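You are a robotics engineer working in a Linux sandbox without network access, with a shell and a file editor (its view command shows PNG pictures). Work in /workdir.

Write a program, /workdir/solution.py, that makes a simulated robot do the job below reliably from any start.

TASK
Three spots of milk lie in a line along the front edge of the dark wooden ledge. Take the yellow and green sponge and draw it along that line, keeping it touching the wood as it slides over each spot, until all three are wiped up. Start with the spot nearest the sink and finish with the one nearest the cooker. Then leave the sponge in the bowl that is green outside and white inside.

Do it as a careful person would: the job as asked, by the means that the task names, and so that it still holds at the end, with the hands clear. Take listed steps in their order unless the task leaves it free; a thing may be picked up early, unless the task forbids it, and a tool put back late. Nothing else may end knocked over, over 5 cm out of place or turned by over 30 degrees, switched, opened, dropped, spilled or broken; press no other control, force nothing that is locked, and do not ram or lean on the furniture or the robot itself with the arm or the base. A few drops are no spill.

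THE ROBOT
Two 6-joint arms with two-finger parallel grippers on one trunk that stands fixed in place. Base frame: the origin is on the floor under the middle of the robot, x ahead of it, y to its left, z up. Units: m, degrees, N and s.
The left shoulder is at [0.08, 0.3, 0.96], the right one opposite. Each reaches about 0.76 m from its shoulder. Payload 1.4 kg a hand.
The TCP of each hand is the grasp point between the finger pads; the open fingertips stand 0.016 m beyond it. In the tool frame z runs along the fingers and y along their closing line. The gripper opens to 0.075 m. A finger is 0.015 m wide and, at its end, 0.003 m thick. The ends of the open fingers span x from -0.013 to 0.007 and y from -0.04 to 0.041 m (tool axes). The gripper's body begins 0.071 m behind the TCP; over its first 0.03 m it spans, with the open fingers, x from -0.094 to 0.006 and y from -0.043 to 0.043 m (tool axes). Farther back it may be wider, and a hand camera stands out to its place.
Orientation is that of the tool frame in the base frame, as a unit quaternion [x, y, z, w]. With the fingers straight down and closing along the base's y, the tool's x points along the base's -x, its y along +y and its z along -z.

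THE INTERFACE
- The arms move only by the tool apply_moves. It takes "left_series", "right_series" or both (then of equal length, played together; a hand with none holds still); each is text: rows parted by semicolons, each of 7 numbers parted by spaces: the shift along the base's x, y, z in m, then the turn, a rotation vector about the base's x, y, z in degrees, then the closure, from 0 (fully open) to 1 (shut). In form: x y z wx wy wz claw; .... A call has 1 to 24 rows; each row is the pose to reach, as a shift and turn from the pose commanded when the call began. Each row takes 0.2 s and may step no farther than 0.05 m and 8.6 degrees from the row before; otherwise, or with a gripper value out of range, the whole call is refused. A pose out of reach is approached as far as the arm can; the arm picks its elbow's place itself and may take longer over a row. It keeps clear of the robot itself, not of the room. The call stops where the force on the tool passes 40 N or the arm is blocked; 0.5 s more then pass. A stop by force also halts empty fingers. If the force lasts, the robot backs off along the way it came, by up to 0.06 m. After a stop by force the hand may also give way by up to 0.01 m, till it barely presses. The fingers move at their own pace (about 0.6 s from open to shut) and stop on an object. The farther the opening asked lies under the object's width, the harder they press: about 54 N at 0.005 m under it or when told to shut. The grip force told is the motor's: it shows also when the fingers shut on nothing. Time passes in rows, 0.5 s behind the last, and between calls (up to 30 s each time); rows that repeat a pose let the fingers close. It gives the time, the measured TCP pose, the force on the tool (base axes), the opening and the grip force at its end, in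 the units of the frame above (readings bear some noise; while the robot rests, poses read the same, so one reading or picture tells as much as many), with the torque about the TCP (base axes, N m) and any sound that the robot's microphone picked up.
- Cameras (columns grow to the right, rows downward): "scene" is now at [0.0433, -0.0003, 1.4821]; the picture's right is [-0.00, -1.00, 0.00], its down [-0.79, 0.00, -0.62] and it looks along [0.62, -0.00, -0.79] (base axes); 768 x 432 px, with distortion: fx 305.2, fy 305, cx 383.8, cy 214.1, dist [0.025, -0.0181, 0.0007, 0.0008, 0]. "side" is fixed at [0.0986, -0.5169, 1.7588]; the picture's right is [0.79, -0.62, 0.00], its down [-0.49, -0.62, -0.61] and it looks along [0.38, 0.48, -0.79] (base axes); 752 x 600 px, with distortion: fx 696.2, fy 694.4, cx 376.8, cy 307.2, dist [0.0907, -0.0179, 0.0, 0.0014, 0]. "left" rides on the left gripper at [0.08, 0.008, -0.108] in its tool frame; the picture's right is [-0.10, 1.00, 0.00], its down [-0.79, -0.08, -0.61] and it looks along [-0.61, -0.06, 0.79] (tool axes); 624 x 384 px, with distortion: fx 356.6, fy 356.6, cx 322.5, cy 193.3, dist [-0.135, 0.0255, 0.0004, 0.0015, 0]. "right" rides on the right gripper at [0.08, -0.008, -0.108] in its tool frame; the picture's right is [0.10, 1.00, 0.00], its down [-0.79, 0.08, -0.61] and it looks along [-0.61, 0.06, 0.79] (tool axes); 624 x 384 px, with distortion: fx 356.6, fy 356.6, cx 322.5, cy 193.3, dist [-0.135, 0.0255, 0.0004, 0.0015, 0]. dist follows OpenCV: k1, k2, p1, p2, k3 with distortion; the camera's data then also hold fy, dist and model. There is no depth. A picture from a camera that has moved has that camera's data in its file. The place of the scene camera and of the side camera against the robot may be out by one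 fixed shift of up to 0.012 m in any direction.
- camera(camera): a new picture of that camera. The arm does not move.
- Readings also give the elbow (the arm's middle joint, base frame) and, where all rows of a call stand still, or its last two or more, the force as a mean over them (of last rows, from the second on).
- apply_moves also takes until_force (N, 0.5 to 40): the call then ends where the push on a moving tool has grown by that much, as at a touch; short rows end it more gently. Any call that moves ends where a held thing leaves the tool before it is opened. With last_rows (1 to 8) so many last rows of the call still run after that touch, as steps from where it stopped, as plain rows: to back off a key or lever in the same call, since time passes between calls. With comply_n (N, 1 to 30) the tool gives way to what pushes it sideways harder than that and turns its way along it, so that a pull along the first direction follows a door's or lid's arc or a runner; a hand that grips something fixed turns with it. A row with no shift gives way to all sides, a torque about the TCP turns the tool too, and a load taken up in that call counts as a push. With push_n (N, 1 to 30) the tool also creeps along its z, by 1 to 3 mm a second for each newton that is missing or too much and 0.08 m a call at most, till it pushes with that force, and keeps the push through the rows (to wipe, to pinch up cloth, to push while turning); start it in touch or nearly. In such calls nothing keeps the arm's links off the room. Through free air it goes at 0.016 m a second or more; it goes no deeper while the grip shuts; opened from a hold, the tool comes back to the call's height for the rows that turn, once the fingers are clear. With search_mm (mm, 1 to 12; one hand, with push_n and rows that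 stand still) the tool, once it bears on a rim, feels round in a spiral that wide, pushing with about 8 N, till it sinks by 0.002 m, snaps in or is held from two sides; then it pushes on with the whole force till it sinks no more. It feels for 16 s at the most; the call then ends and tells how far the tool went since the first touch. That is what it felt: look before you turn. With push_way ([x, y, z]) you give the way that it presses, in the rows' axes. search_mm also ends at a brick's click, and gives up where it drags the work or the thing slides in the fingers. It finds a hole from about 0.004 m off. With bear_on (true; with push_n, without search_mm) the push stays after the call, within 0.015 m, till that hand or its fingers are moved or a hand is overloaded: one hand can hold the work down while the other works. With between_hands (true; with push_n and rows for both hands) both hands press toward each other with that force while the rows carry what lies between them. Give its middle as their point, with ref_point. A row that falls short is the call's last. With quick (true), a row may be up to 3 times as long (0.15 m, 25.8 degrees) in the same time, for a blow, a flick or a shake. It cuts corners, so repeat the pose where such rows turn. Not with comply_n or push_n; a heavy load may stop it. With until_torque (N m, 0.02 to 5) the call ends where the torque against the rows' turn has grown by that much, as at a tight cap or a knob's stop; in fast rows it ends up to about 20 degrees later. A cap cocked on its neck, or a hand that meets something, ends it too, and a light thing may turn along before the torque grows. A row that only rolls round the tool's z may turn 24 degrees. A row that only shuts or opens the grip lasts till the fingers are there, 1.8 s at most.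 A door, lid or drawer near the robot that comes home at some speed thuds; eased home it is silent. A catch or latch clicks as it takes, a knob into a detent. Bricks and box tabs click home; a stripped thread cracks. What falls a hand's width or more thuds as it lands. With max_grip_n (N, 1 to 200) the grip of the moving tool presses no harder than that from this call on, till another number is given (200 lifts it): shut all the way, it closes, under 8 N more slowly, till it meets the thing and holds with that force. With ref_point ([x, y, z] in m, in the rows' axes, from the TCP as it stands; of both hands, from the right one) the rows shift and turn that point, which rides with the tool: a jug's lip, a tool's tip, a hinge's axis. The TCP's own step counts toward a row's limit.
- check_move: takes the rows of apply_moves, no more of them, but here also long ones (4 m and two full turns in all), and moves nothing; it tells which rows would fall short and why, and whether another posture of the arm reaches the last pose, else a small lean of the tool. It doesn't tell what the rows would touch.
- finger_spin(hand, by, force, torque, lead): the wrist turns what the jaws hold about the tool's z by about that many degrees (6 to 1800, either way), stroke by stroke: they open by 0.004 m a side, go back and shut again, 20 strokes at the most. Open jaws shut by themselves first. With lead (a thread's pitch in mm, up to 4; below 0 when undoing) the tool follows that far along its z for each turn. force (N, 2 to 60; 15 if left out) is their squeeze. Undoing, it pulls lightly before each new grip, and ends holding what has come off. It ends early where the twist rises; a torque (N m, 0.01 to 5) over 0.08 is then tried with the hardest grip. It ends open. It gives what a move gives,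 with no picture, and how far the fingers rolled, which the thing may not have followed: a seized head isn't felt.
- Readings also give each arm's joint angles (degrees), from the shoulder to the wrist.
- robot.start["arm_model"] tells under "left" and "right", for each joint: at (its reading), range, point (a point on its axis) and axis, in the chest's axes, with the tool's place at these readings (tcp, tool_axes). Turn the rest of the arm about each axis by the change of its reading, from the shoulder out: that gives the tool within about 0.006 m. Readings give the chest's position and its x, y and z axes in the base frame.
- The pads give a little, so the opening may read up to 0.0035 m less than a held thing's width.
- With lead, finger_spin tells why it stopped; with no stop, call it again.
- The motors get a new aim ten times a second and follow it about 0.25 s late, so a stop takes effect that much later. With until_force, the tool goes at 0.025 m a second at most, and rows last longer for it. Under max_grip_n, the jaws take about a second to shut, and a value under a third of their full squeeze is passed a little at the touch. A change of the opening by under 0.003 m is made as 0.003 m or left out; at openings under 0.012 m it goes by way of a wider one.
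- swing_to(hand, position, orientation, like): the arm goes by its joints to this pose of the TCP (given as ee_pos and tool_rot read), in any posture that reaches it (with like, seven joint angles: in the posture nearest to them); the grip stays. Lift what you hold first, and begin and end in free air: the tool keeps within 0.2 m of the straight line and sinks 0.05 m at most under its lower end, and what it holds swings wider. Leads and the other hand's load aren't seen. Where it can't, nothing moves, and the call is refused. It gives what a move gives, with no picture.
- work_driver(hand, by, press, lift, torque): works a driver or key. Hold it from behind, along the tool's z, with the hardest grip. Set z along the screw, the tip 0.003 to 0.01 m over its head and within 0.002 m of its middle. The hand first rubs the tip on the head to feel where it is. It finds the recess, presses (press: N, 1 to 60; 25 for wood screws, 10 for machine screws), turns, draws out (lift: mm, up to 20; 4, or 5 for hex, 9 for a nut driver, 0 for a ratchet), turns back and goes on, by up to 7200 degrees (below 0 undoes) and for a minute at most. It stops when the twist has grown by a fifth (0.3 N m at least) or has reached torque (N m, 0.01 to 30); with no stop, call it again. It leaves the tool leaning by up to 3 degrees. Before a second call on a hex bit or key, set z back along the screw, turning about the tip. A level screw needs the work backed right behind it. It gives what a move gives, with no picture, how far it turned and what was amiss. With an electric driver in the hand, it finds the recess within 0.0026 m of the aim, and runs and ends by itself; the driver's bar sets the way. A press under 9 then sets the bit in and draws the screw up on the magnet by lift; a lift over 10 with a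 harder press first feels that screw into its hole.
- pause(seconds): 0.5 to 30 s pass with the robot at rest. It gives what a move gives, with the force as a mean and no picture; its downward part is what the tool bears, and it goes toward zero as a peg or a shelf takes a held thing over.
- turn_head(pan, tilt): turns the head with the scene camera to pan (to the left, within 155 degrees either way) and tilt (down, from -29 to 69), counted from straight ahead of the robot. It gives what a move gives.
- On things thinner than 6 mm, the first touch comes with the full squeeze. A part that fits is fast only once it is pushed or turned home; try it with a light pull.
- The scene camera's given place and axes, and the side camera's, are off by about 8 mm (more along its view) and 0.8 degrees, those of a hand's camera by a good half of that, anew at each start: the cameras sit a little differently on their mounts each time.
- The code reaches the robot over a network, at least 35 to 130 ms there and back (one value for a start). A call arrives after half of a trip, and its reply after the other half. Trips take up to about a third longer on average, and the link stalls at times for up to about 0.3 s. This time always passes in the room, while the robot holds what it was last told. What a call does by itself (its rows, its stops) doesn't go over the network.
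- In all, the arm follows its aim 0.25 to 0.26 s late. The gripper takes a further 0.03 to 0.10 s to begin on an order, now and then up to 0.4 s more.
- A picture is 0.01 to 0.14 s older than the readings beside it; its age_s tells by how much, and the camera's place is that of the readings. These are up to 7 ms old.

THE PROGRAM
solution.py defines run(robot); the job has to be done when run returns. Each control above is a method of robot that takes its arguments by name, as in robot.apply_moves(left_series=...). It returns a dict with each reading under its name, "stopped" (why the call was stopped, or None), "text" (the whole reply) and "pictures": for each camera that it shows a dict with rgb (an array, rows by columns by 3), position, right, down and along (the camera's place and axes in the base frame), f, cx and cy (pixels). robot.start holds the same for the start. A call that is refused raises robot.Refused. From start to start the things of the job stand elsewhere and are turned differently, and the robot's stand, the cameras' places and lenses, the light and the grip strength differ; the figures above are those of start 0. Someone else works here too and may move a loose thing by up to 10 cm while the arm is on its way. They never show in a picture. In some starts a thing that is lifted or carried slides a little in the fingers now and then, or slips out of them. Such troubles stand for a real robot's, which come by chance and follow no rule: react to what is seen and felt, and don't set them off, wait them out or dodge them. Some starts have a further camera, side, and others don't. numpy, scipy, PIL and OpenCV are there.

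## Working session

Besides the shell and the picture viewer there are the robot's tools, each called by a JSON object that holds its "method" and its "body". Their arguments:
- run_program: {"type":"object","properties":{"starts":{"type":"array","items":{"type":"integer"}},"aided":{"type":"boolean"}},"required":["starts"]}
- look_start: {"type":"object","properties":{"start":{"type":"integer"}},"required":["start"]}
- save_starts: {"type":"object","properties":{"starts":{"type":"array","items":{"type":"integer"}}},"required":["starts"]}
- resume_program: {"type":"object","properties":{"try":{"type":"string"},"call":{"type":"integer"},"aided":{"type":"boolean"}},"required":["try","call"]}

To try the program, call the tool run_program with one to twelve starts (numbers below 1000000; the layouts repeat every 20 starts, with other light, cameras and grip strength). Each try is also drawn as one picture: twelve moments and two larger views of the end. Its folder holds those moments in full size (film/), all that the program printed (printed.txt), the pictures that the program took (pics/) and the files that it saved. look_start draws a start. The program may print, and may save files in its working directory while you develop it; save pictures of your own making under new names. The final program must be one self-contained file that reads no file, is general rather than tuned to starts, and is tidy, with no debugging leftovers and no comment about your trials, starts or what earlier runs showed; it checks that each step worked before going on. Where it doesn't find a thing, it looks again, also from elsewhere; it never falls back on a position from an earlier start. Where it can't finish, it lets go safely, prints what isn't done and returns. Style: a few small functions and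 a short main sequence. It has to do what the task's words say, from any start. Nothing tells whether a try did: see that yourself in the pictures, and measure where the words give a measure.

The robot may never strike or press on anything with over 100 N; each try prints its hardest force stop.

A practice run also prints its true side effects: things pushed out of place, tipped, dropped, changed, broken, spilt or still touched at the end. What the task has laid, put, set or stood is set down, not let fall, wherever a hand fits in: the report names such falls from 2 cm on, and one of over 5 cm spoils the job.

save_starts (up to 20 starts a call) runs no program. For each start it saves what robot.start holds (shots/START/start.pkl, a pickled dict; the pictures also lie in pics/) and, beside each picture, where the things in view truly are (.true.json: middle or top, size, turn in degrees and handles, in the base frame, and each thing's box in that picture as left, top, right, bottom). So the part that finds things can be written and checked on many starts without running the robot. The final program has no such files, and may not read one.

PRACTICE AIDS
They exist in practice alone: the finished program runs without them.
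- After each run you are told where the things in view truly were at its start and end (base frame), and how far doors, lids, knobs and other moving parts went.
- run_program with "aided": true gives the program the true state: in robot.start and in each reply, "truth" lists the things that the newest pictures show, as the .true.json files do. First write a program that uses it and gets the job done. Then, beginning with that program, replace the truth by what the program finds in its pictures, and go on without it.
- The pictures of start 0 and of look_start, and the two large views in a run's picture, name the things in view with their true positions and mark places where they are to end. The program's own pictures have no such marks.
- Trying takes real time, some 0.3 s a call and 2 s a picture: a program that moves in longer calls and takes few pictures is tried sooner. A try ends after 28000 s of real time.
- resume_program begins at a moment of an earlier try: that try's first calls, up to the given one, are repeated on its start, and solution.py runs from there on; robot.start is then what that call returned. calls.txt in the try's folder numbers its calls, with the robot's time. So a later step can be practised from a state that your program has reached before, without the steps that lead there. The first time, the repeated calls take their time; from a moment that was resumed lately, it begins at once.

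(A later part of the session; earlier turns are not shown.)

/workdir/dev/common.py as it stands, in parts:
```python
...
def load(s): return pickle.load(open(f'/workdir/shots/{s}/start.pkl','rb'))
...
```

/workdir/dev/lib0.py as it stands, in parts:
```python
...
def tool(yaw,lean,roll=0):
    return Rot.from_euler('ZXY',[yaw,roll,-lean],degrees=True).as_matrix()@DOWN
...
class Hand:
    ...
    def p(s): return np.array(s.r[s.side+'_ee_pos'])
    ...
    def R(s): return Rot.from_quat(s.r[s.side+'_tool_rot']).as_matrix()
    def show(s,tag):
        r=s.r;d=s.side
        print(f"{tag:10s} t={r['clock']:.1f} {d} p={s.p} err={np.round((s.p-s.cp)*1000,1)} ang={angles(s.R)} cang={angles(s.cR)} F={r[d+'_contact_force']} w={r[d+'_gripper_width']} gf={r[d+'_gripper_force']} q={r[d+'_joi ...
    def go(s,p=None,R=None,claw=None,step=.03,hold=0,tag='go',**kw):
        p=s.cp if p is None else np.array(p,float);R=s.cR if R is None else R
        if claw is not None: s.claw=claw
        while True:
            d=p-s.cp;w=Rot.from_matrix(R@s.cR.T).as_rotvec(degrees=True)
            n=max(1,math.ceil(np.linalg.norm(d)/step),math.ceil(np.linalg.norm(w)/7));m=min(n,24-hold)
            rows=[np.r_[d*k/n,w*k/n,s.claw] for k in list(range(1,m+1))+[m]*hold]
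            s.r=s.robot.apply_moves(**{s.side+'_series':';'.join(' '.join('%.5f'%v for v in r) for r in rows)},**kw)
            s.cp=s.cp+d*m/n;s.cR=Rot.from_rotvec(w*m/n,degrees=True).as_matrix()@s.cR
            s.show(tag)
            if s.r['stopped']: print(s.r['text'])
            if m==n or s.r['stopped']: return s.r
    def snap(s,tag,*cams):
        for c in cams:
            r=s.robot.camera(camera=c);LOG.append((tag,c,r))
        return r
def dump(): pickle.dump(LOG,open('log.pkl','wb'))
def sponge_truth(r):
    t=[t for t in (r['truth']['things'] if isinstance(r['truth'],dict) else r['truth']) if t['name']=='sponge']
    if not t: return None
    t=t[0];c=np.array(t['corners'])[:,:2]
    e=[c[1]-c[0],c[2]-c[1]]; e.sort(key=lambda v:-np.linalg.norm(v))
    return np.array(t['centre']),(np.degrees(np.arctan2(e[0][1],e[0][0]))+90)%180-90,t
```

```bash
cd /workdir; ls runs/002_start2 runs/002_start2/pics | head -70; grep -v "^(array" runs/002_start2/printed.txt | cut -c1-260 | head -90; grep "^(array" runs/002_start2/printed.txt | cut -c60-260|head -8
```

```text
runs/002_start2:
calls.txt
film
film.png
log.pkl
pics
printed.txt
solution.py

runs/002_start2/pics:
000_left.json
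000_left.png
000_right.json
000_right.png
000_scene.json
000_scene.png
000_side.json
000_side.png
007_scene.json
007_scene.png
008_side.json
008_side.png
010_right.json
010_right.png
011_scene.json
011_scene.png
012_side.json
012_side.png
014_right.json
014_right.png
015_side.json
015_side.png
017_right.json
017_right.png
018_side.json
018_side.png
020_right.json
020_right.png
021_side.json
021_side.png
024_right.json
024_right.png
026_right.json
026_right.png
028_right.json
028_right.png
030_right.json
030_right.png
033_right.json
033_right.png
034_side.json
034_side.png
035_scene.json
035_scene.png
037_right.json
037_right.png
039_right.json
039_right.png
041_right.json
041_right.png
043_right.json
043_right.png
046_right.json
046_right.png
048_right.json
048_right.png
050_right.json
050_right.png
052_right.json
052_right.png
[{'name': 'sponge', 'centre': [0.441, -0.038, 0.926], 'corners': [[0.489, -0.063, 0.927], [0.482, -0.003, 0.913], [0.393, -0.013, 0.913], [0.4, -0.073, 0.913]], 'top_z': 0.942}, {'name': 'cereal bowl', 'centre': [0.497, -0.203, 0.944], 'size': [0.15, 0.148, 0.
go         t=1.2 left p=[0.2969 0.2994 0.9624] err=[-1.3 -0.6 -3.3] ang=[-0.2  9.2  0. ] cang=[-0. 10.  0.] F=[3.3, -0.8, 0.0] w=0.0749 gf=0.0 q=[0.2, -6.5, 0.0, 113.9, 63.4, 90.0, -0.1] stop=None pics=[]
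clock: 1.2
left_ee_pos: [0.2969, 0.2994, 0.9624]
left_tool_rot: [0.002, 0.997, 0.0, 0.08]
left_contact_force: [3.3, -0.8, 0.0]
left_wrist_torque: [0.05, -0.02, 0.04]
left_gripper_width: 0.0749
left_gripper_force: 0.0
left_joint angles: [0.2, -6.5, 0.0, 113.9, 63.4, 90.0, -0.1]
left_elbow: [0.05, 0.3001, 1.2219]
right_ee_pos: [0.3062, -0.3004, 0.8846]
right_tool_rot: [0.0, 1.0, 0.003, 0.002]
right_contact_force: [0.5, 0.2, 0.0]
right_wrist_torque: [0.0, -0.01, 0.0]
right_gripper_width: 0.0749
right_gripper_force: 0.0
right_joint angles: [-0.3, 8.0, 0.0, 118.3, 53.6, 89.6, -0.3]
right_elbow: [0.1168, -0.2999, 1.2209]
left joints allow a turn about the tool's z of: [120.0, -120.0]
chest position: [-0.0, 0.0001, 0.9599]
chest axes: [[1.0, 0.0, 0.0], [0.0, 1.0, 0.0], [0.0, 0.0, 1.0]]
head pan, tilt: [-2.2, 55.5] dict_keys(['stopped', 'text', 'clock', 'left_ee_pos', 'left_tool_rot', 'left_contact_force', 'left_wrist_torque', 'left_gripper_width', 'left_gripper_force', 'left_joint angles', 'left_elbow', 'right_ee_pos', 'right_tool_rot', 'rig
go         t=3.1 left p=[0.2496 0.4792 1.0193] err=[-0.4 -0.8 -0.7] ang=[29.9 20.1  0.2] cang=[30. 20.  0.] F=[-1.6, -3.9, -4.1] w=0.0749 gf=0.0 q=[-44.0, -10.6, 0.0, 105.1, 65.9, 85.5, -13.2] stop=None pics=[]
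go         t=4.3 right p=[ 0.2961 -0.2996  0.9611] err=[-0.1  0.7 -3.5] ang=[0.  9.4 0.5] cang=[-0. 10.  0.] F=[1.1, -0.1, -0.6] w=0.0749 gf=0.0 q=[-0.2, -6.8, 0.0, 114.5, 63.0, 89.6, -0.2] stop=None pics=[]
go         t=5.6 right p=[ 0.2702 -0.3998  1.0178] err=[ 0.2  0.2 -2.2] ang=[-10.3  19.4  -0.1] cang=[-10.  20.   0.] F=[-2.6, 1.6, -4.2] w=0.0749 gf=0.1 q=[-26.2, -15.9, 0.0, 109.2, 68.0, 84.9, -15.2] stop=None pics=[]
clock: 6.7
left_ee_pos: [0.2496, 0.4793, 1.0195]
left_tool_rot: [-0.255, 0.951, 0.049, 0.168]
left_contact_force: [-1.4, -1.9, -2.8]
left_wrist_torque: [0.03, 0.0, 0.04]
left_gripper_width: 0.0749
left_gripper_force: 0.0
left_joint angles: [-44.0, -10.6, 0.0, 105.0, 65.9, 85.6, -13.2]
left_elbow: [0.0389, 0.28, 1.22]
right_ee_pos: [0.2702, -0.3998, 1.0179]
right_tool_rot: [0.088, 0.982, -0.017, 0.168]
right_contact_force: [-0.2, 0.5, -2.8]
right_wrist_torque: [-0.05, -0.01, -0.08]
right_gripper_width: 0.0749
right_gripper_force: 0.1
right_joint angles: [-26.2, -15.9, 0.0, 109.2, 67.9, 84.9, -15.1]
right_elbow: [0.0129, -0.277, 1.214]
chest position: [-0.0, 0.0001, 0.9599]
chest axes: [[1.0, 0.0, 0.0], [0.0, 1.0, 0.0], [0.0, 0.0, 1.0]]
head pan, tilt: [5.1, 52.0] []
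go         t=10.2 right p=[ 0.4222 -0.0566  1.0546] err=[ -8.6 -17.5   0.4] ang=[ 5.8 20.4  0.4] cang=[ 6.4 20.   0. ] F=[-2.9, -2.5, -2.1] w=0.0749 gf=0.0 q=[34.8, 36.9, 0.0, 37.2, 87.6, 99.5, 27.6] stop=None pics=[]
go         t=11.5 right p=[ 0.4137 -0.058   0.9756] err=[ -6.9 -17.7  -6.8] ang=[ 5.9 19.5 -0.1] cang=[ 6.4 20.   0. ] F=[6.1, 5.4, 2.3] w=0.0749 gf=0.1 q=[35.3, 27.8, 0.0, 70.5, 64.6, 99.5, 28.0] stop=None pics=[]
go         t=12.3 right p=[ 0.4241 -0.0408  0.9705] err=[-10.2 -19.    0.1] ang=[ 6.  20.3  0.5] cang=[ 6.4 20.   0. ] F=[-6.1, -6.4, -3.6] w=0.0749 gf=0.1 q=[36.3, 31.7, 0.0, 65.8, 64.6, 99.6, 28.9] stop=None pics=[]
go         t=14.0 right p=[ 0.4415 -0.0347  0.9363] err=[ -9.7 -15.7   4.4] ang=[ 5.6 20.6  0.6] cang=[ 6.4 20.   0. ] F=[-3.1, -2.1, 1.1] w=0.0749 gf=0.0 q=[35.7, 35.4, 0.0, 67.7, 58.5, 99.6, 28.6] stop=None pics=[]
close      t=20.3 right p=[ 0.4419 -0.0347  0.9355] err=[ -9.3 -15.7   3.6] ang=[ 5.6 20.6  0.6] cang=[ 6.4 20.   0. ] F=[-2.5, -1.6, 0.1] w=0.0641 gf=0.8 q=[35.6, 35.6, 0.0, 67.7, 58.5, 99.6, 28.6] stop=None pics=[]
close      t=21.9 right p=[ 0.442  -0.0348  0.9354] err=[ -9.2 -15.8   3.5] ang=[ 5.6 20.6  0.6] cang=[ 6.4 20.   0. ] F=[-1.6, -1.3, 0.9] w=0.0569 gf=3.7 q=[35.6, 35.6, 0.0, 67.7, 58.5, 99.6, 28.6] stop=None pics=[]
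close      t=23.2 right p=[ 0.4418 -0.0343  0.936 ] err=[ -9.4 -15.3   4.1] ang=[ 5.6 20.6  0.6] cang=[ 6.4 20.   0. ] F=[0.3, -0.1, 0.5] w=0.0479 gf=6.3 q=[35.7, 35.5, 0.0, 67.7, 58.4, 99.6, 28.6] stop=stopped in row 2 (right hand): the held thing left the to
clock: 23.2
left_ee_pos: [0.25, 0.4796, 1.0203]
left_tool_rot: [-0.255, 0.951, 0.048, 0.169]
left_contact_force: [0.5, 0.1, -0.2]
left_mean force: [-1.28, -1.96, -1.73]
left_wrist_torque: [-0.01, 0.01, -0.05]
left_gripper_width: 0.0749
left_gripper_force: 0.1
left_joint angles: [-44.0, -10.6, 0.0, 104.9, 66.0, 85.6, -13.2]
left_elbow: [0.0401, 0.2801, 1.2199]
right_ee_pos: [0.4418, -0.0343, 0.936]
right_tool_rot: [-0.047, 0.983, 0.014, 0.178]
right_contact_force: [0.3, -0.1, 0.5]
right_mean force: [-2.4, -0.91, 0.97]
right_wrist_torque: [0.0, 0.02, 0.01]
right_gripper_width: 0.0479
right_gripper_force: 6.3
right_joint angles: [35.7, 35.5, 0.0, 67.7, 58.4, 99.6, 28.6]
right_elbow: [0.2009, -0.199, 1.1751]
right joints allow a turn about the tool's z of: [90.0, -150.0]
chest position: [-0.0, 0.0001, 0.9599]
chest axes: [[1.0, 0.0, 0.0], [0.0, 1.0, 0.0], [0.0, 0.0, 1.0]]
head pan, tilt: [5.1, 52.0]
stopped in row 2 (right hand): the held thing left the tool; the commanded pose is now the measured one
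close      t=23.9 right p=[ 0.4419 -0.0341  0.9365] err=[ -9.3 -15.1   4.6] ang=[ 5.6 20.8  0.7] cang=[ 6.4 20.   0. ] F=[0.6, 1.7, 1.7] w=0.0392 gf=8.8 q=[35.7, 35.5, 0.0, 67.7, 58.3, 99.6, 28.6] stop=stopped in row 1 (right hand): the held thing left the too
clock: 23.9
left_ee_pos: [0.25, 0.4795, 1.0203]
left_tool_rot: [-0.255, 0.951, 0.048, 0.169]
left_contact_force: [1.1, -0.3, 0.2]
left_mean force: [0.25, -0.37, -0.14]
left_wrist_torque: [-0.05, 0.01, 0.02]
left_gripper_width: 0.0749
left_gripper_force: 0.0
left_joint angles: [-44.0, -10.6, 0.0, 104.9, 66.0, 85.6, -13.2]
left_elbow: [0.0401, 0.2801, 1.2199]
right_ee_pos: [0.4419, -0.0341, 0.9365]
right_tool_rot: [-0.047, 0.982, 0.015, 0.18]
456), {'name': 'sponge', 'centre': [0.441, -0.038, 0.926], 'corners': [[0.489, -0.063, 0.927], [0.482, -0.003, 0.913], [0.393, -0.013, 0.913], [0.4, -0.073, 0.913]], 'top_z': 0.942})
689), {'name': 'sponge', 'centre': [0.44, -0.036, 0.926], 'corners': [[0.489, -0.06, 0.939], [0.481, 0.0, 0.913], [0.392, -0.012, 0.913], [0.4, -0.071, 0.939]], 'top_z': 0.942})
4905), {'name': 'sponge', 'centre': [0.44, -0.036, 0.926], 'corners': [[0.488, -0.06, 0.913], [0.481, 0.0, 0.913], [0.392, -0.011, 0.913], [0.4, -0.071, 0.939]], 'top_z': 0.942})
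272), {'name': 'sponge', 'centre': [0.44, -0.036, 0.926], 'corners': [[0.487, -0.06, 0.914], [0.48, 0.0, 0.913], [0.393, -0.011, 0.913], [0.4, -0.072, 0.913]], 'top_z': 0.942})
212), {'name': 'sponge', 'centre': [0.441, -0.035, 0.927], 'corners': [[0.486, -0.061, 0.915], [0.479, 0.001, 0.914], [0.394, -0.01, 0.914], [0.402, -0.072, 0.914]], 'top_z': 0.943})
212), {'name': 'sponge', 'centre': [0.44, -0.036, 0.985], 'corners': [[0.486, -0.062, 0.974], [0.479, 0.001, 0.973], [0.394, -0.01, 0.973], [0.402, -0.072, 0.973]], 'top_z': 1.004})
212), {'name': 'sponge', 'centre': [0.442, -0.035, 0.932], 'corners': [[0.487, -0.061, 0.92], [0.48, 0.002, 0.919], [0.395, -0.009, 0.92], [0.403, -0.072, 0.921]], 'top_z': 0.951})
212), {'name': 'sponge', 'centre': [0.441, -0.035, 0.929], 'corners': [[0.487, -0.062, 0.917], [0.479, 0.001, 0.916], [0.394, -0.01, 0.917], [0.402, -0.072, 0.917]], 'top_z': 0.947})
```

View /workdir/runs/002_start2/film.png

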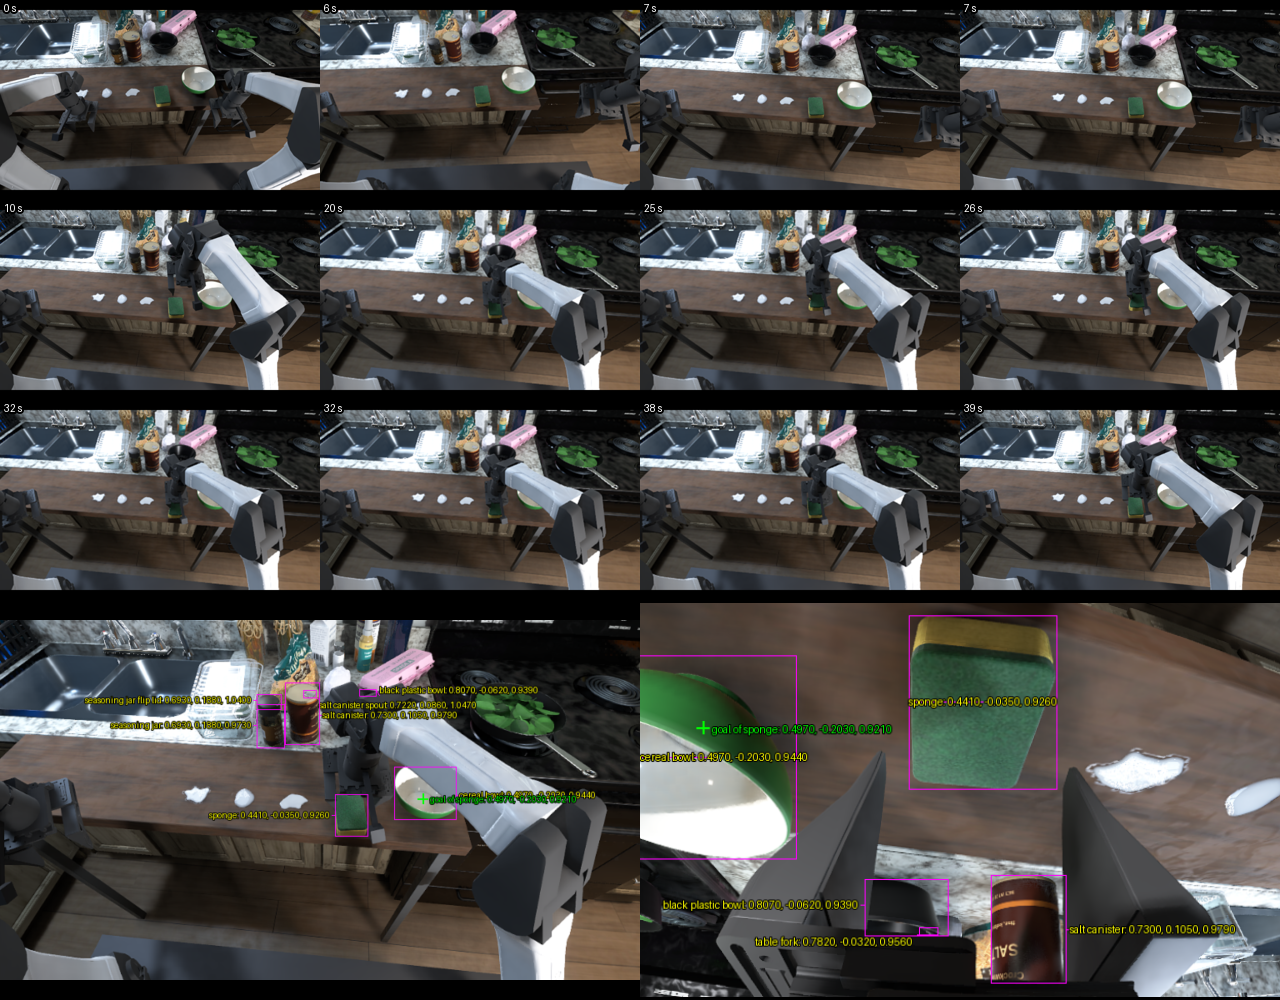

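```bash
cd /workdir; cat > dev/mont.py <<'E'
import sys,cv2,numpy as np,glob
def mont(files,out,cols=3,w=520):
    ims=[]
    for f in files:
        i=cv2.imread(f) if isinstance(f,str) else f
        i=cv2.resize(i,(w,int(w*i.shape[0]/i.shape[1])),interpolation=cv2.INTER_AREA)
        if isinstance(f,str): cv2.putText(i,'/'.join(f.split('/')[-3::2]),(4,14),0,.45,(0,255,255),1)
        ims.append(i)
    h=max(i.shape[0] for i in ims);ims=[np.pad(i,((0,h-i.shape[0]),(0,0),(0,0))) for i in ims]
    while len(ims)%cols: ims.append(ims[0]*0)
    cv2.imwrite(out,np.vstack([np.hstack(ims[k:k+cols]) for k in range(0,len(ims),cols)]))
if __name__=='__main__': mont(sys.argv[3:],'/workdir/dev/v.png',int(sys.argv[1]),int(sys.argv[2]))
E
P=runs/002_start2/pics; python dev/mont.py 3 500 $P/{010,014,017,020,026,030,033,052}_right.png $P/035_scene.png; grep -E "^(go|down|close) " runs/002_start2/printed.txt | tail -12 | head -6| cut -c1-170; cat runs/002_start2/calls.txt | cut -c1-150 | sed -n 8,14p; grep -n "^stopped\|^row\|reach\|short" runs/002_start2/printed.txt | cut -c1-200
```

```text
go         t=25.4 right p=[ 0.441  -0.0346  0.9978] err=[-10.2 -15.6   5.9] ang=[ 5.7 20.7  0.7] cang=[ 6.4 20.   0. ] F=[-5.3, -3.4, -2.1] w=0.0414 gf=7.1 q=[35.7, 37.9,
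down       t=26.9 right p=[ 0.4422 -0.0325  0.9452] err=[ -9.  -13.5  -1.7] ang=[ 5.7 19.7  0.2] cang=[ 6.4 20.   0. ] F=[5.1, 4.0, 1.5] w=0.0414 gf=7.1 q=[35.8, 37.3, 0.
down       t=28.1 right p=[ 0.4415 -0.033   0.9416] err=[ -9.7 -14.   -1.3] ang=[ 5.6 20.   0.3] cang=[ 6.4 20.   0. ] F=[5.1, 2.8, 1.0] w=0.0414 gf=6.9 q=[35.8, 36.6, 0.
down       t=29.3 right p=[ 0.4422 -0.0332  0.9398] err=[ -9.  -14.2   0.9] ang=[ 5.8 20.1  0.4] cang=[ 6.4 20.   0. ] F=[5.1, 4.1, 2.0] w=0.0414 gf=7.1 q=[35.8, 36.5, 0.
down       t=30.5 right p=[ 0.4424 -0.0329  0.9377] err=[ -8.8 -13.9   2.8] ang=[ 5.7 20.4  0.6] cang=[ 6.4 20.   0. ] F=[5.1, 3.4, 2.9] w=0.0414 gf=7.1 q=[35.8, 36.2, 0.
down       t=31.7 right p=[ 0.4427 -0.0327  0.9362] err=[ -8.5 -13.7   5.3] ang=[ 5.7 20.4  0.6] cang=[ 6.4 20.   0. ] F=[5.8, 3.7, 4.6] w=0.0418 gf=7.5 q=[35.8, 36.2, 0.
8 10.2 s apply_moves
9 10.2 s camera
10 10.3 s camera
11 10.3 s camera
12 11.5 s apply_moves
13 11.5 s camera
14 11.6 s camera
80:stopped in row 2 (right hand): the held thing left the tool; the commanded pose is now the measured one
106:stopped in row 1 (right hand): the held thing left the tool; the commanded pose is now the measured one
```

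View /workdir/dev/v.png

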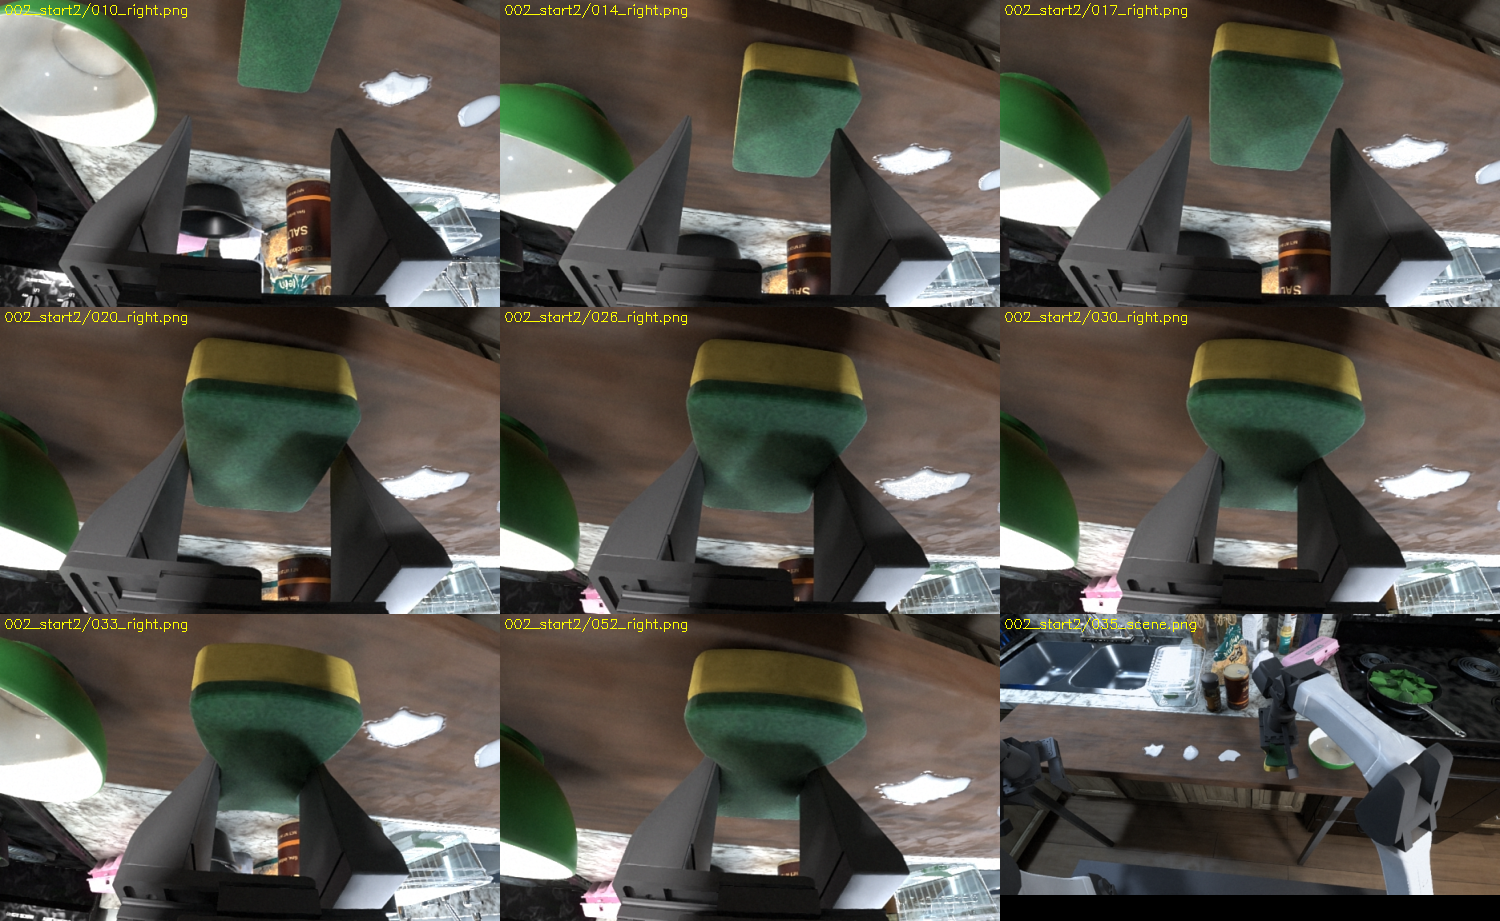

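```bash
cd /workdir; cat > dev/e2.py <<'E'
def K(p): return np.array([[p['f'],0,p['cx']],[0,p.get('fy',p['f']),p['cy']],[0,0,1.]])
def axes(p): return np.array([p['right'],p['down'],p['along']],float)
def proj(p,P):
    c=(np.asarray(P,float).reshape(-1,3)-p['position'])@axes(p).T
    return cv2.projectPoints(c,np.zeros(3),np.zeros(3),K(p),np.asarray(p['dist'],float))[0].reshape(-1,2)
def spots(p):
    X,Y=np.meshgrid(np.arange(.36,.6,.002),np.arange(-.1,.5,.002),indexing='ij')
    uv=proj(p,np.c_[X.ravel(),Y.ravel(),np.full(X.size,.91)]).astype(np.float32).reshape(*X.shape,2)
    o=cv2.remap(p['rgb'],uv[...,0],uv[...,1],cv2.INTER_LINEAR)
    m=(o[...,2]>1.8*np.median(o[...,2])).astype(np.uint8)
    n,l,st,c=cv2.connectedComponentsWithStats(m)
    return sorted([(X[l==i].mean(),Y[l==i].mean()) for i in range(1,n) if 200<st[i,4]<700 and st[i,0]>0 and st[i,1]>0 and st[i,2]<40 and st[i,3]<40],key=lambda v:-v[1])
def run(robot):
    L=Hand(robot,'left');R=Hand(robot,'right')
    c,yaw,_=sponge_truth(robot.start)
    try:
        L.go(L.cp+[-.01,0,.08],tool(0,10));L.go([.25,.48,1.02],tool(30,20))
        R.go(R.cp+[-.01,0,.08],tool(0,10));R.go([.27,-.40,1.02],tool(-10,20))
        robot.turn_head(pan=5,tilt=52)
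        r=R.snap('park','scene');S=np.array(spots(r['pictures']['scene']));print(S)
        T=tool(yaw,33);ax=np.array([np.cos(np.radians(yaw)),np.sin(np.radians(yaw)),0])
        L.go([.36,.2,1.01],T)
        L.go(c+[0,0,.055]-.055*ax,T);L.snap('look','left','scene')
        L.go(L.cp+(c-.04*T[:,2]-L.p));L.snap('low','left')
        L.go(L.cp+(c+[0,0,.004]-L.p),step=.01);r=L.snap('at','left');print(sponge_truth(r))
        L.go(claw=.42,hold=3,tag='close');z0=L.p[2]
        L.go(L.cp+[0,0,.03]);L.snap('lift','left')
        L.go([S[0,0],S[0,1]+.075,z0+.03],tool(0,33));r=L.snap('start','left','scene');print(sponge_truth(r))
        L.go([S[0,0],S[0,1]+.075,z0-.012],step=.01)
        for y in np.arange(S[0,1]+.045,S[2,1]-.08,-.03):
            L.go([S[0,0],y,z0-.012],step=.01,tag='wipe');r=L.snap('w','left');print(sponge_truth(r))
        L.snap('wiped','scene')
        L.go(L.cp+[0,0,.012]);L.go(claw=0,hold=3);L.go(L.cp-.08*T[:,2]);L.go([.36,.2,1.01],T);L.go([.25,.48,1.02],tool(30,20));L.snap('end','scene')
    finally: dump()
E
sed -i "s/if s.r\['stopped'\]: print(s.r\['text'\])/extra=[l for l in s.r['text'].split('\\\\n') if not l.startswith(('left','right','chest','head','clock'))]\n            if extra: print('   >>',extra)/; s/ pics={list(r.get('pictures',{}))}//" dev/lib0.py; cat dev/lib0.py dev/e2.py > solution.py; python -c "import solution"
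```

```text
(no output)
```

{"method": "run_program", "body": {"starts": [2], "aided": true}}

```text
start 2: the program ran to its end; ended at 50 s after 54 calls; force stops 0; side effects: none; picture: runs/003_start2/film.png
truly, at the start (base frame, m): sponge middle [0.441, -0.038, 0.926]; cereal bowl middle [0.497, -0.203, 0.944], turned 104.0 degrees; seasoning jar middle [0.693, 0.188, 0.973], turned -20.0 degrees; seasoning jar flip lid middle [0.693, 0.188, 1.04], turned to -0.0 degrees (shut 0.0, open 150.0); spinach leaf middle [0.746, 0.372, 0.918], turned -69.0 degrees
truly, at the end (base frame, m): sponge middle [0.505, 0.067, 0.942]; cereal bowl middle [0.497, -0.203, 0.944], turned 104.0 degrees
truly, parts that move: seasoning jar flip lid turns from 0 (shut) to 150 (open) degrees: -0 at the start, -0 to -0 on the way, -0 at the end; salt canister spout turns from 0 (shut) to 60 (open) degrees: -0 at the start, -0 to -0 on the way, -0 at the end
float64(22.14518003822326), {'name': 'sponge', 'centre': [0.505, 0.17, 0.944], 'corners': [[0.555, 0.17, 0.96], [0.541, 0.204, 0.927], [0.455, 0.169, 0.929], [0.468, 0.136, 0.961]], 'top_z': 0.978})
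wipe       t=38.2 left p=[0.4787 0.1242 0.9394] err=[ 4.2 26.7 12.9] ang=[ 2.6 35.   4.1] cang=[-0. 33.  0.] F=[-5.9, 6.5, 4.0] w=0.0436 gf=0.1 q=[27.8, 22.5, 0.0, 90.1, 37.7, 109.9, 23.9] stop=None
(array([0.506, 0.142, 0.944]), np.float64(22.14518003822326), {'name': 'sponge', 'centre': [0.506, 0.142, 0.944], 'corners': [[0.556, 0.143, 0.96], [0.542, 0.177, 0.928], [0.456, 0.142, 0.929], [0.469, 0.108, 0.961]], 'top_z': 0.978})
wipe       t=39.6 left p=[0.4782 0.0944 0.9395] err=[ 3.7 26.9 13. ] ang=[ 2.5 34.8  4.1] cang=[-0. 33.  0.] F=[-7.5, 10.0, -0.1] w=0.0436 gf=0.0 q=[31.4, 26.2, 0.0, 84.6, 40.9, 111.5, 27.1] stop=None
(array([0.506, 0.114, 0.944]), np.float64(21.345786649089746), {'name': 'sponge', 'centre': [0.506, 0.114, 0.944], 'corners': [[0.556, 0.113, 0.96], [0.543, 0.148, 0.928], [0.456, 0.114, 0.929], [0.469, 0.08, 0.961]], 'top_z': 0.978})
wipe       t=41.0 left p=[0.4783 0.0657 0.9396] err=[ 3.8 28.2 13.1] ang=[ 2.3 34.6  4.2] cang=[-0. 33.  0.] F=[-5.5, 8.0, 1.9] w=0.0436 gf=0.0 q=[34.6, 30.3, 0.0, 78.2, 44.6, 113.0, 30.0] stop=None
(array([0.507, 0.086, 0.945]), np.float64(21.345786649089774), {'name': 'sponge', 'centre': [0.507, 0.086, 0.945], 'corners': [[0.557, 0.085, 0.96], [0.544, 0.12, 0.928], [0.457, 0.086, 0.93], [0.47, 0.052, 0.961]], 'top_z': 0.978})
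go         t=41.9 left p=[0.4767 0.0438 0.9443] err=[2.2 6.3 5.8] ang=[ 0.2 33.9  0.4] cang=[-0. 33.  0.] F=[-0.3, 2.7, 0.5] w=0.0439 gf=0.3 q=[35.6, 31.0, 0.0, 76.0, 44.6, 109.4, 30.8] stop=None
go         t=43.6 left p=[0.4763 0.0424 0.944 ] err=[1.8 4.9 5.5] ang=[ 0.  33.7  0.1] cang=[-0. 33.  0.] F=[-3.6, 2.5, -0.8] w=0.0749 gf=0.1 q=[35.6, 31.0, 0.0, 76.0, 44.6, 108.9, 30.8] stop=None
go         t=44.8 left p=[0.4322 0.0338 0.9992] err=[ 1.   1.2 -6.4] ang=[-0.4 32.2  0.2] cang=[-0. 33.  0.] F=[0.2, 1.0, -2.0] w=0.0749 gf=0.0 q=[39.7, 25.7, 0.0, 70.8, 57.6, 109.9, 34.6] stop=None
go         t=46.7 left p=[0.3623 0.1985 1.0105] err=[ 2.3 -1.5  0.5] ang=[ 6.5 32.6  0. ] cang=[ 6.4 33.  -0. ] F=[3.7, -3.4, 2.6] w=0.0749 gf=0.1 q=[23.3, -7.7, 0.0, 107.5, 51.1, 105.5, 25.7] stop=None
go         t=49.4 left p=[0.2496 0.4797 1.0188] err=[-0.4 -0.3 -1.2] ang=[30.1 20.3  0.3] cang=[30. 20.  0.] F=[-1.8, -2.9, -3.0] w=0.0749 gf=0.0 q=[-44.2, -10.7, 0.0, 105.3, 65.6, 85.5, -13.3] stop=None
```

```bash
cd /workdir; grep -v "^(array" runs/003_start2/printed.txt | cut -c1-215 | sed -n 5,30p; grep "^(array" runs/003_start2/printed.txt | cut -c1-60; P=runs/003_start2/pics; ls $P/*left.png | wc -l; python dev/mont.py 4 390 $(ls $P/*left.png | tail -n +2 | head -18) $(ls $P/*scene.png | tail -2)
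```

```text
[[0.47449722 0.35250093]
 [0.47335156 0.23403906]
 [0.47305926 0.11235926]]
go         t=9.6 left p=[0.3565 0.2024 1.008 ] err=[-3.5  2.4 -2. ] ang=[ 6.3 32.6 -0.3] cang=[ 6.4 33.   0. ] F=[-2.8, 2.4, -1.6] w=0.0749 gf=0.1 q=[22.7, -9.3, 0.0, 109.5, 50.6, 104.9, 25.2] stop=None
go         t=11.9 left p=[ 0.3863 -0.0433  0.9829] err=[-0.   0.8  1.9] ang=[ 6.1 33.  -0.8] cang=[ 6.4 33.  -0. ] F=[-5.3, 9.7, -4.5] w=0.0749 gf=0.1 q=[51.8, 33.7, 0.0, 61.8, 64.9, 117.1, 53.3] stop=None
go         t=12.9 left p=[ 0.4142 -0.0428  0.9658] err=[-5.2 -1.5  8.2] ang=[ 5.9 33.3 -1.2] cang=[ 6.4 33.  -0. ] F=[-5.1, 5.2, -1.0] w=0.0749 gf=0.1 q=[49.0, 37.1, 0.0, 60.5, 61.0, 116.1, 50.2] stop=None
go         t=14.5 left p=[ 0.4395 -0.0427  0.9389] err=[-6.7 -6.2 17.1] ang=[ 5.4 33.3 -1.9] cang=[ 6.4 33.  -0. ] F=[-4.6, 2.0, 3.4] w=0.0749 gf=0.0 q=[46.5, 40.3, 0.0, 61.5, 54.9, 114.6, 47.3] stop=None
close      t=16.5 left p=[ 0.4419 -0.0465  0.9385] err=[ -4.3 -10.   16.7] ang=[ 5.3 33.5 -2.9] cang=[ 6.4 33.  -0. ] F=[-5.8, 3.3, 2.6] w=0.0439 gf=0.3 q=[46.4, 40.5, 0.0, 61.5, 53.8, 114.0, 47.5] stop=None
go         t=17.5 left p=[ 0.4429 -0.0388  0.9534] err=[-3.3 -2.3  1.6] ang=[ 6.  32.6 -1. ] cang=[ 6.4 33.  -0. ] F=[-7.0, 8.0, -2.7] w=0.0439 gf=0.0 q=[45.9, 41.9, 0.0, 55.2, 60.7, 114.5, 47.4] stop=None
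go         t=21.3 left p=[0.4709 0.4283 0.9697] err=[-3.6  0.8  1.2] ang=[ 0.4 33.2  0.1] cang=[-0. 33.  0.] F=[-6.5, -3.3, -1.6] w=0.0439 gf=0.1 q=[-19.7, 15.0, 0.0, 93.1, 40.2, 79.6, -16.4] stop=None
go         t=22.9 left p=[0.4765 0.4256 0.9393] err=[ 2.  -1.9 12.8] ang=[-0.3 34.8 -0.3] cang=[-0. 33.  0.] F=[-0.4, -0.9, 4.9] w=0.0439 gf=0.6 q=[-19.5, 15.9, 0.0, 99.5, 31.5, 78.6, -16.4] stop=None
wipe       t=24.3 left p=[0.478  0.4156 0.9375] err=[ 3.5 18.1 11. ] ang=[ 1.7 34.7  2.6] cang=[-0. 33.  0.] F=[2.1, 5.1, 5.2] w=0.0436 gf=0.1 q=[-16.5, 14.8, 0.0, 101.6, 29.3, 83.6, -13.8] stop=None
wipe       t=25.7 left p=[0.4805 0.389  0.9382] err=[ 6.  21.5 11.7] ang=[ 2.3 35.   3.5] cang=[-0. 33.  0.] F=[2.6, 5.2, 4.9] w=0.0436 gf=0.0 q=[-12.0, 13.4, 0.0, 103.4, 28.1, 87.3, -10.0] stop=None
wipe       t=27.1 left p=[0.4818 0.3588 0.9389] err=[ 7.3 21.3 12.4] ang=[ 2.5 35.5  3.5] cang=[-0. 33.  0.] F=[2.9, 4.6, 4.1] w=0.0436 gf=0.0 q=[-7.2, 12.3, 0.0, 104.8, 27.3, 90.2, -6.0] stop=None
wipe       t=28.5 left p=[0.4826 0.3255 0.9385] err=[ 8.1 18.  12. ] ang=[ 2.  35.6  2.7] cang=[-0. 33.  0.] F=[2.4, 2.2, 2.1] w=0.0439 gf=0.7 q=[-2.4, 11.8, 0.0, 105.5, 27.1, 92.0, -2.0] stop=None
wipe       t=29.9 left p=[0.4815 0.3006 0.9391] err=[ 7.  23.1 12.6] ang=[ 2.8 35.6  3.7] cang=[-0. 33.  0.] F=[0.8, 4.2, 6.1] w=0.0436 gf=0.1 q=[2.0, 11.6, 0.0, 105.5, 27.5, 95.8, 1.7] stop=None
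wipe       t=31.3 left p=[0.4793 0.2642 0.9384] err=[ 4.8 16.7 11.9] ang=[ 2.  35.6  2.5] cang=[-0. 33.  0.] F=[-4.8, 4.6, 0.8] w=0.0439 gf=0.0 q=[7.2, 11.8, 0.0, 105.4, 27.9, 97.4, 6.1] stop=None
wipe       t=32.7 left p=[0.4796 0.2395 0.9386] err=[ 5.1 22.  12.1] ang=[ 2.4 35.4  3.1] cang=[-0. 33.  0.] F=[-5.1, 5.8, 3.6] w=0.0436 gf=0.0 q=[11.3, 13.0, 0.0, 103.7, 29.2, 100.4, 9.5] stop=None
wipe       t=34.0 left p=[0.4799 0.2074 0.939 ] err=[ 5.4 19.9 12.5] ang=[ 2.4 35.4  3.1] cang=[-0. 33.  0.] F=[-4.5, 4.5, 3.7] w=0.0436 gf=0.1 q=[16.1, 14.8, 0.0, 101.3, 30.7, 103.0, 13.6] stop=None
wipe       t=35.4 left p=[0.4789 0.1773 0.939 ] err=[ 4.4 19.8 12.5] ang=[ 2.4 35.1  3.1] cang=[-0. 33.  0.] F=[-4.2, 5.9, 2.7] w=0.0436 gf=0.0 q=[20.4, 16.9, 0.0, 98.3, 32.6, 105.2, 17.4] stop=None
wipe       t=36.8 left p=[0.4783 0.1522 0.9391] err=[ 3.8 24.7 12.6] ang=[ 2.6 35.1  3.6] cang=[-0. 33.  0.] F=[-4.4, 6.6, 2.8] w=0.0436 gf=0.0 q=[24.1, 19.3, 0.0, 94.8, 34.8, 107.8, 20.5] stop=None
wipe       t=38.2 left p=[0.4787 0.1242 0.9394] err=[ 4.2 26.7 12.9] ang=[ 2.6 35.   4.1] cang=[-0. 33.  0.] F=[-5.9, 6.5, 4.0] w=0.0436 gf=0.1 q=[27.8, 22.5, 0.0, 90.1, 37.7, 109.9, 23.9] stop=None
wipe       t=39.6 left p=[0.4782 0.0944 0.9395] err=[ 3.7 26.9 13. ] ang=[ 2.5 34.8  4.1] cang=[-0. 33.  0.] F=[-7.5, 10.0, -0.1] w=0.0436 gf=0.0 q=[31.4, 26.2, 0.0, 84.6, 40.9, 111.5, 27.1] stop=None
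wipe       t=41.0 left p=[0.4783 0.0657 0.9396] err=[ 3.8 28.2 13.1] ang=[ 2.3 34.6  4.2] cang=[-0. 33.  0.] F=[-5.5, 8.0, 1.9] w=0.0436 gf=0.0 q=[34.6, 30.3, 0.0, 78.2, 44.6, 113.0, 30.0] stop=None
go         t=41.9 left p=[0.4767 0.0438 0.9443] err=[2.2 6.3 5.8] ang=[ 0.2 33.9  0.4] cang=[-0. 33.  0.] F=[-0.3, 2.7, 0.5] w=0.0439 gf=0.3 q=[35.6, 31.0, 0.0, 76.0, 44.6, 109.4, 30.8] stop=None
go         t=43.6 left p=[0.4763 0.0424 0.944 ] err=[1.8 4.9 5.5] ang=[ 0.  33.7  0.1] cang=[-0. 33.  0.] F=[-3.6, 2.5, -0.8] w=0.0749 gf=0.1 q=[35.6, 31.0, 0.0, 76.0, 44.6, 108.9, 30.8] stop=None
(array([ 0.464, -0.036,  0.943]), np.float64(13.736268305622
(array([0.493, 0.412, 0.947]), np.float64(-15.0915726785949)
(array([0.496, 0.408, 0.943]), np.float64(-14.48976259388445
(array([0.498, 0.394, 0.943]), np.float64(3.077455399424366)
(array([0.501, 0.365, 0.943]), np.float64(8.652541791114714)
(array([0.502, 0.33 , 0.943]), np.float64(10.581635520943763
(array([0.503, 0.31 , 0.943]), np.float64(15.689992929083871
(array([0.503, 0.276, 0.943]), np.float64(20.772254682045826
(array([0.504, 0.253, 0.944]), np.float64(20.772254682045826
(array([0.505, 0.222, 0.944]), np.float64(21.57130719125456)
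(array([0.505, 0.193, 0.944]), np.float64(21.57130719125456)
(array([0.505, 0.17 , 0.944]), np.float64(22.14518003822326)
(array([0.506, 0.142, 0.944]), np.float64(22.14518003822326)
(array([0.506, 0.114, 0.944]), np.float64(21.345786649089746
(array([0.507, 0.086, 0.945]), np.float64(21.345786649089774
19
```

View /workdir/dev/v.png

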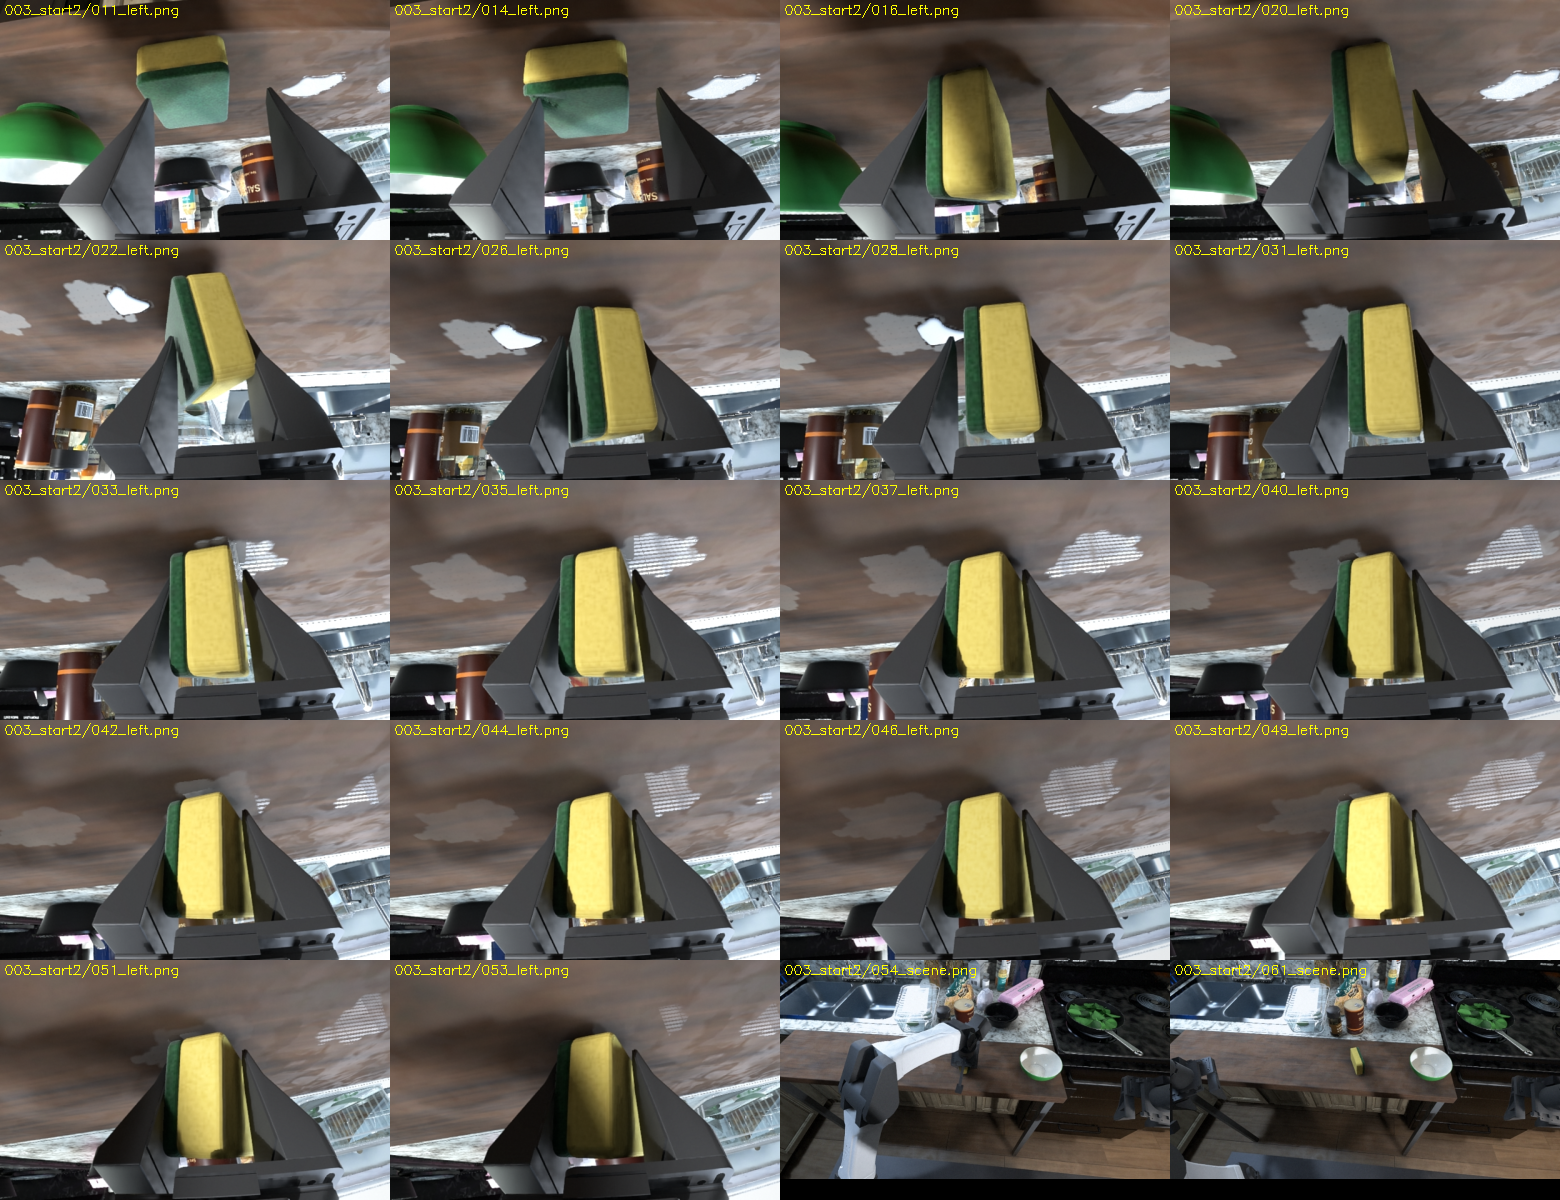

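```bash
cd /workdir/dev; python -c "
from common import *
out=[]
for side in ('left','right'):
    ims=[]
    for s in range(20):
        d=load(s);p=d['pictures'][side]
        R=Rot.from_quat(d[side+'_tool_rot']).as_matrix()
        if s<7: print(side,s,p['rgb'].shape,p['f'],p['cx'],p['cy'],p['dist'][:2],np.round(R.T@(p['position']-d[side+'_ee_pos']),4),np.round(R.T@p['along'],3),np.round(R.T@p['right'],3))
        # warp onto the plane x=0.007 of the tool frame
        Z,Y=np.meshgrid(np.arange(.03,-.075,-.0003),np.arange(-.075,.075,.0003),indexing='ij')
        P=np.c_[np.full(Z.size,.006),Y.ravel(),Z.ravel()]@R.T+d[side+'_ee_pos']
        uv=proj(p,P).astype(np.float32).reshape(*Z.shape,2)
        o=cv2.remap(p['rgb'],uv[...,0],uv[...,1],cv2.INTER_LINEAR)
        o=(255*(o/255.)**.7).astype(np.uint8)
        for y in (-.0375,0,.0375): o[:,int(round((y+.075)/.0003))]=(255,0,0)
        o[int(round((.03-.016)/.0003))]=(255,0,0)
        ims.append(o[...,::-1])
    out+=ims[:6]
from mont import mont
mont(out,'v.png',3,500)
"
```

```text
left 0 (384, 624, 3) 356.6 322.5 193.3 [-0.135   0.0255] [ 0.0803  0.0072 -0.1082] [-0.609 -0.058  0.791] [-0.097  0.995 -0.002]
left 1 (384, 624, 3) 356.6 322.5 193.3 [-0.135   0.0255] [ 0.079   0.0077 -0.1081] [-0.609 -0.061  0.791] [-0.098  0.995  0.001]
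left 2 (384, 624, 3) 356.6 322.5 193.3 [-0.135   0.0255] [ 0.0808  0.0074 -0.1082] [-0.61  -0.061  0.79 ] [-0.097  0.995  0.002]
left 3 (384, 624, 3) 356.6 322.5 193.3 [-0.135   0.0255] [ 0.0803  0.0069 -0.108 ] [-0.608 -0.06   0.792] [-0.098  0.995 -0.   ]
left 4 (384, 624, 3) 356.6 322.5 193.3 [-0.135   0.0255] [ 0.0804  0.0077 -0.108 ] [-0.609 -0.06   0.791] [-0.097  0.995  0.   ]
left 5 (384, 624, 3) 356.6 322.5 193.3 [-0.135   0.0255] [ 0.0788  0.0075 -0.1079] [-0.608 -0.06   0.792] [-0.099  0.995 -0.001]
left 6 (384, 624, 3) 356.6 322.5 193.3 [-0.135   0.0255] [ 0.0805  0.0072 -0.1078] [-0.609 -0.059  0.791] [-0.098  0.995 -0.001]
right 0 (384, 624, 3) 356.6 322.5 193.3 [-0.135   0.0255] [ 0.0796 -0.0081 -0.1071] [-0.609  0.06   0.791] [0.099 0.995 0.001]
right 1 (384, 624, 3) 356.6 322.5 193.3 [-0.135   0.0255] [ 0.0797 -0.0074 -0.1072] [-0.608  0.058  0.792] [ 0.095  0.996 -0.   ]
right 2 (384, 624, 3) 356.6 322.5 193.3 [-0.135   0.0255] [ 0.0793 -0.0083 -0.1072] [-0.609  0.061  0.791] [ 0.098  0.995 -0.001]
right 3 (384, 624, 3) 356.6 322.5 193.3 [-0.135   0.0255] [ 0.0797 -0.0079 -0.1071] [-0.609  0.06   0.791] [ 0.097  0.995 -0.001]
right 4 (384, 624, 3) 356.6 322.5 193.3 [-0.135   0.0255] [ 0.0795 -0.0084 -0.107 ] [-0.609  0.062  0.791] [ 0.098  0.995 -0.002]
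right 5 (384, 624, 3) 356.6 322.5 193.3 [-0.135   0.0255] [ 0.0794 -0.0073 -0.1072] [-0.609  0.06   0.791] [ 0.097  0.995 -0.   ]
right 6 (384, 624, 3) 356.6 322.5 193.3 [-0.135   0.0255] [ 0.0834 -0.0087 -0.1041] [-0.609  0.061  0.791] [ 0.099  0.995 -0.   ]
```

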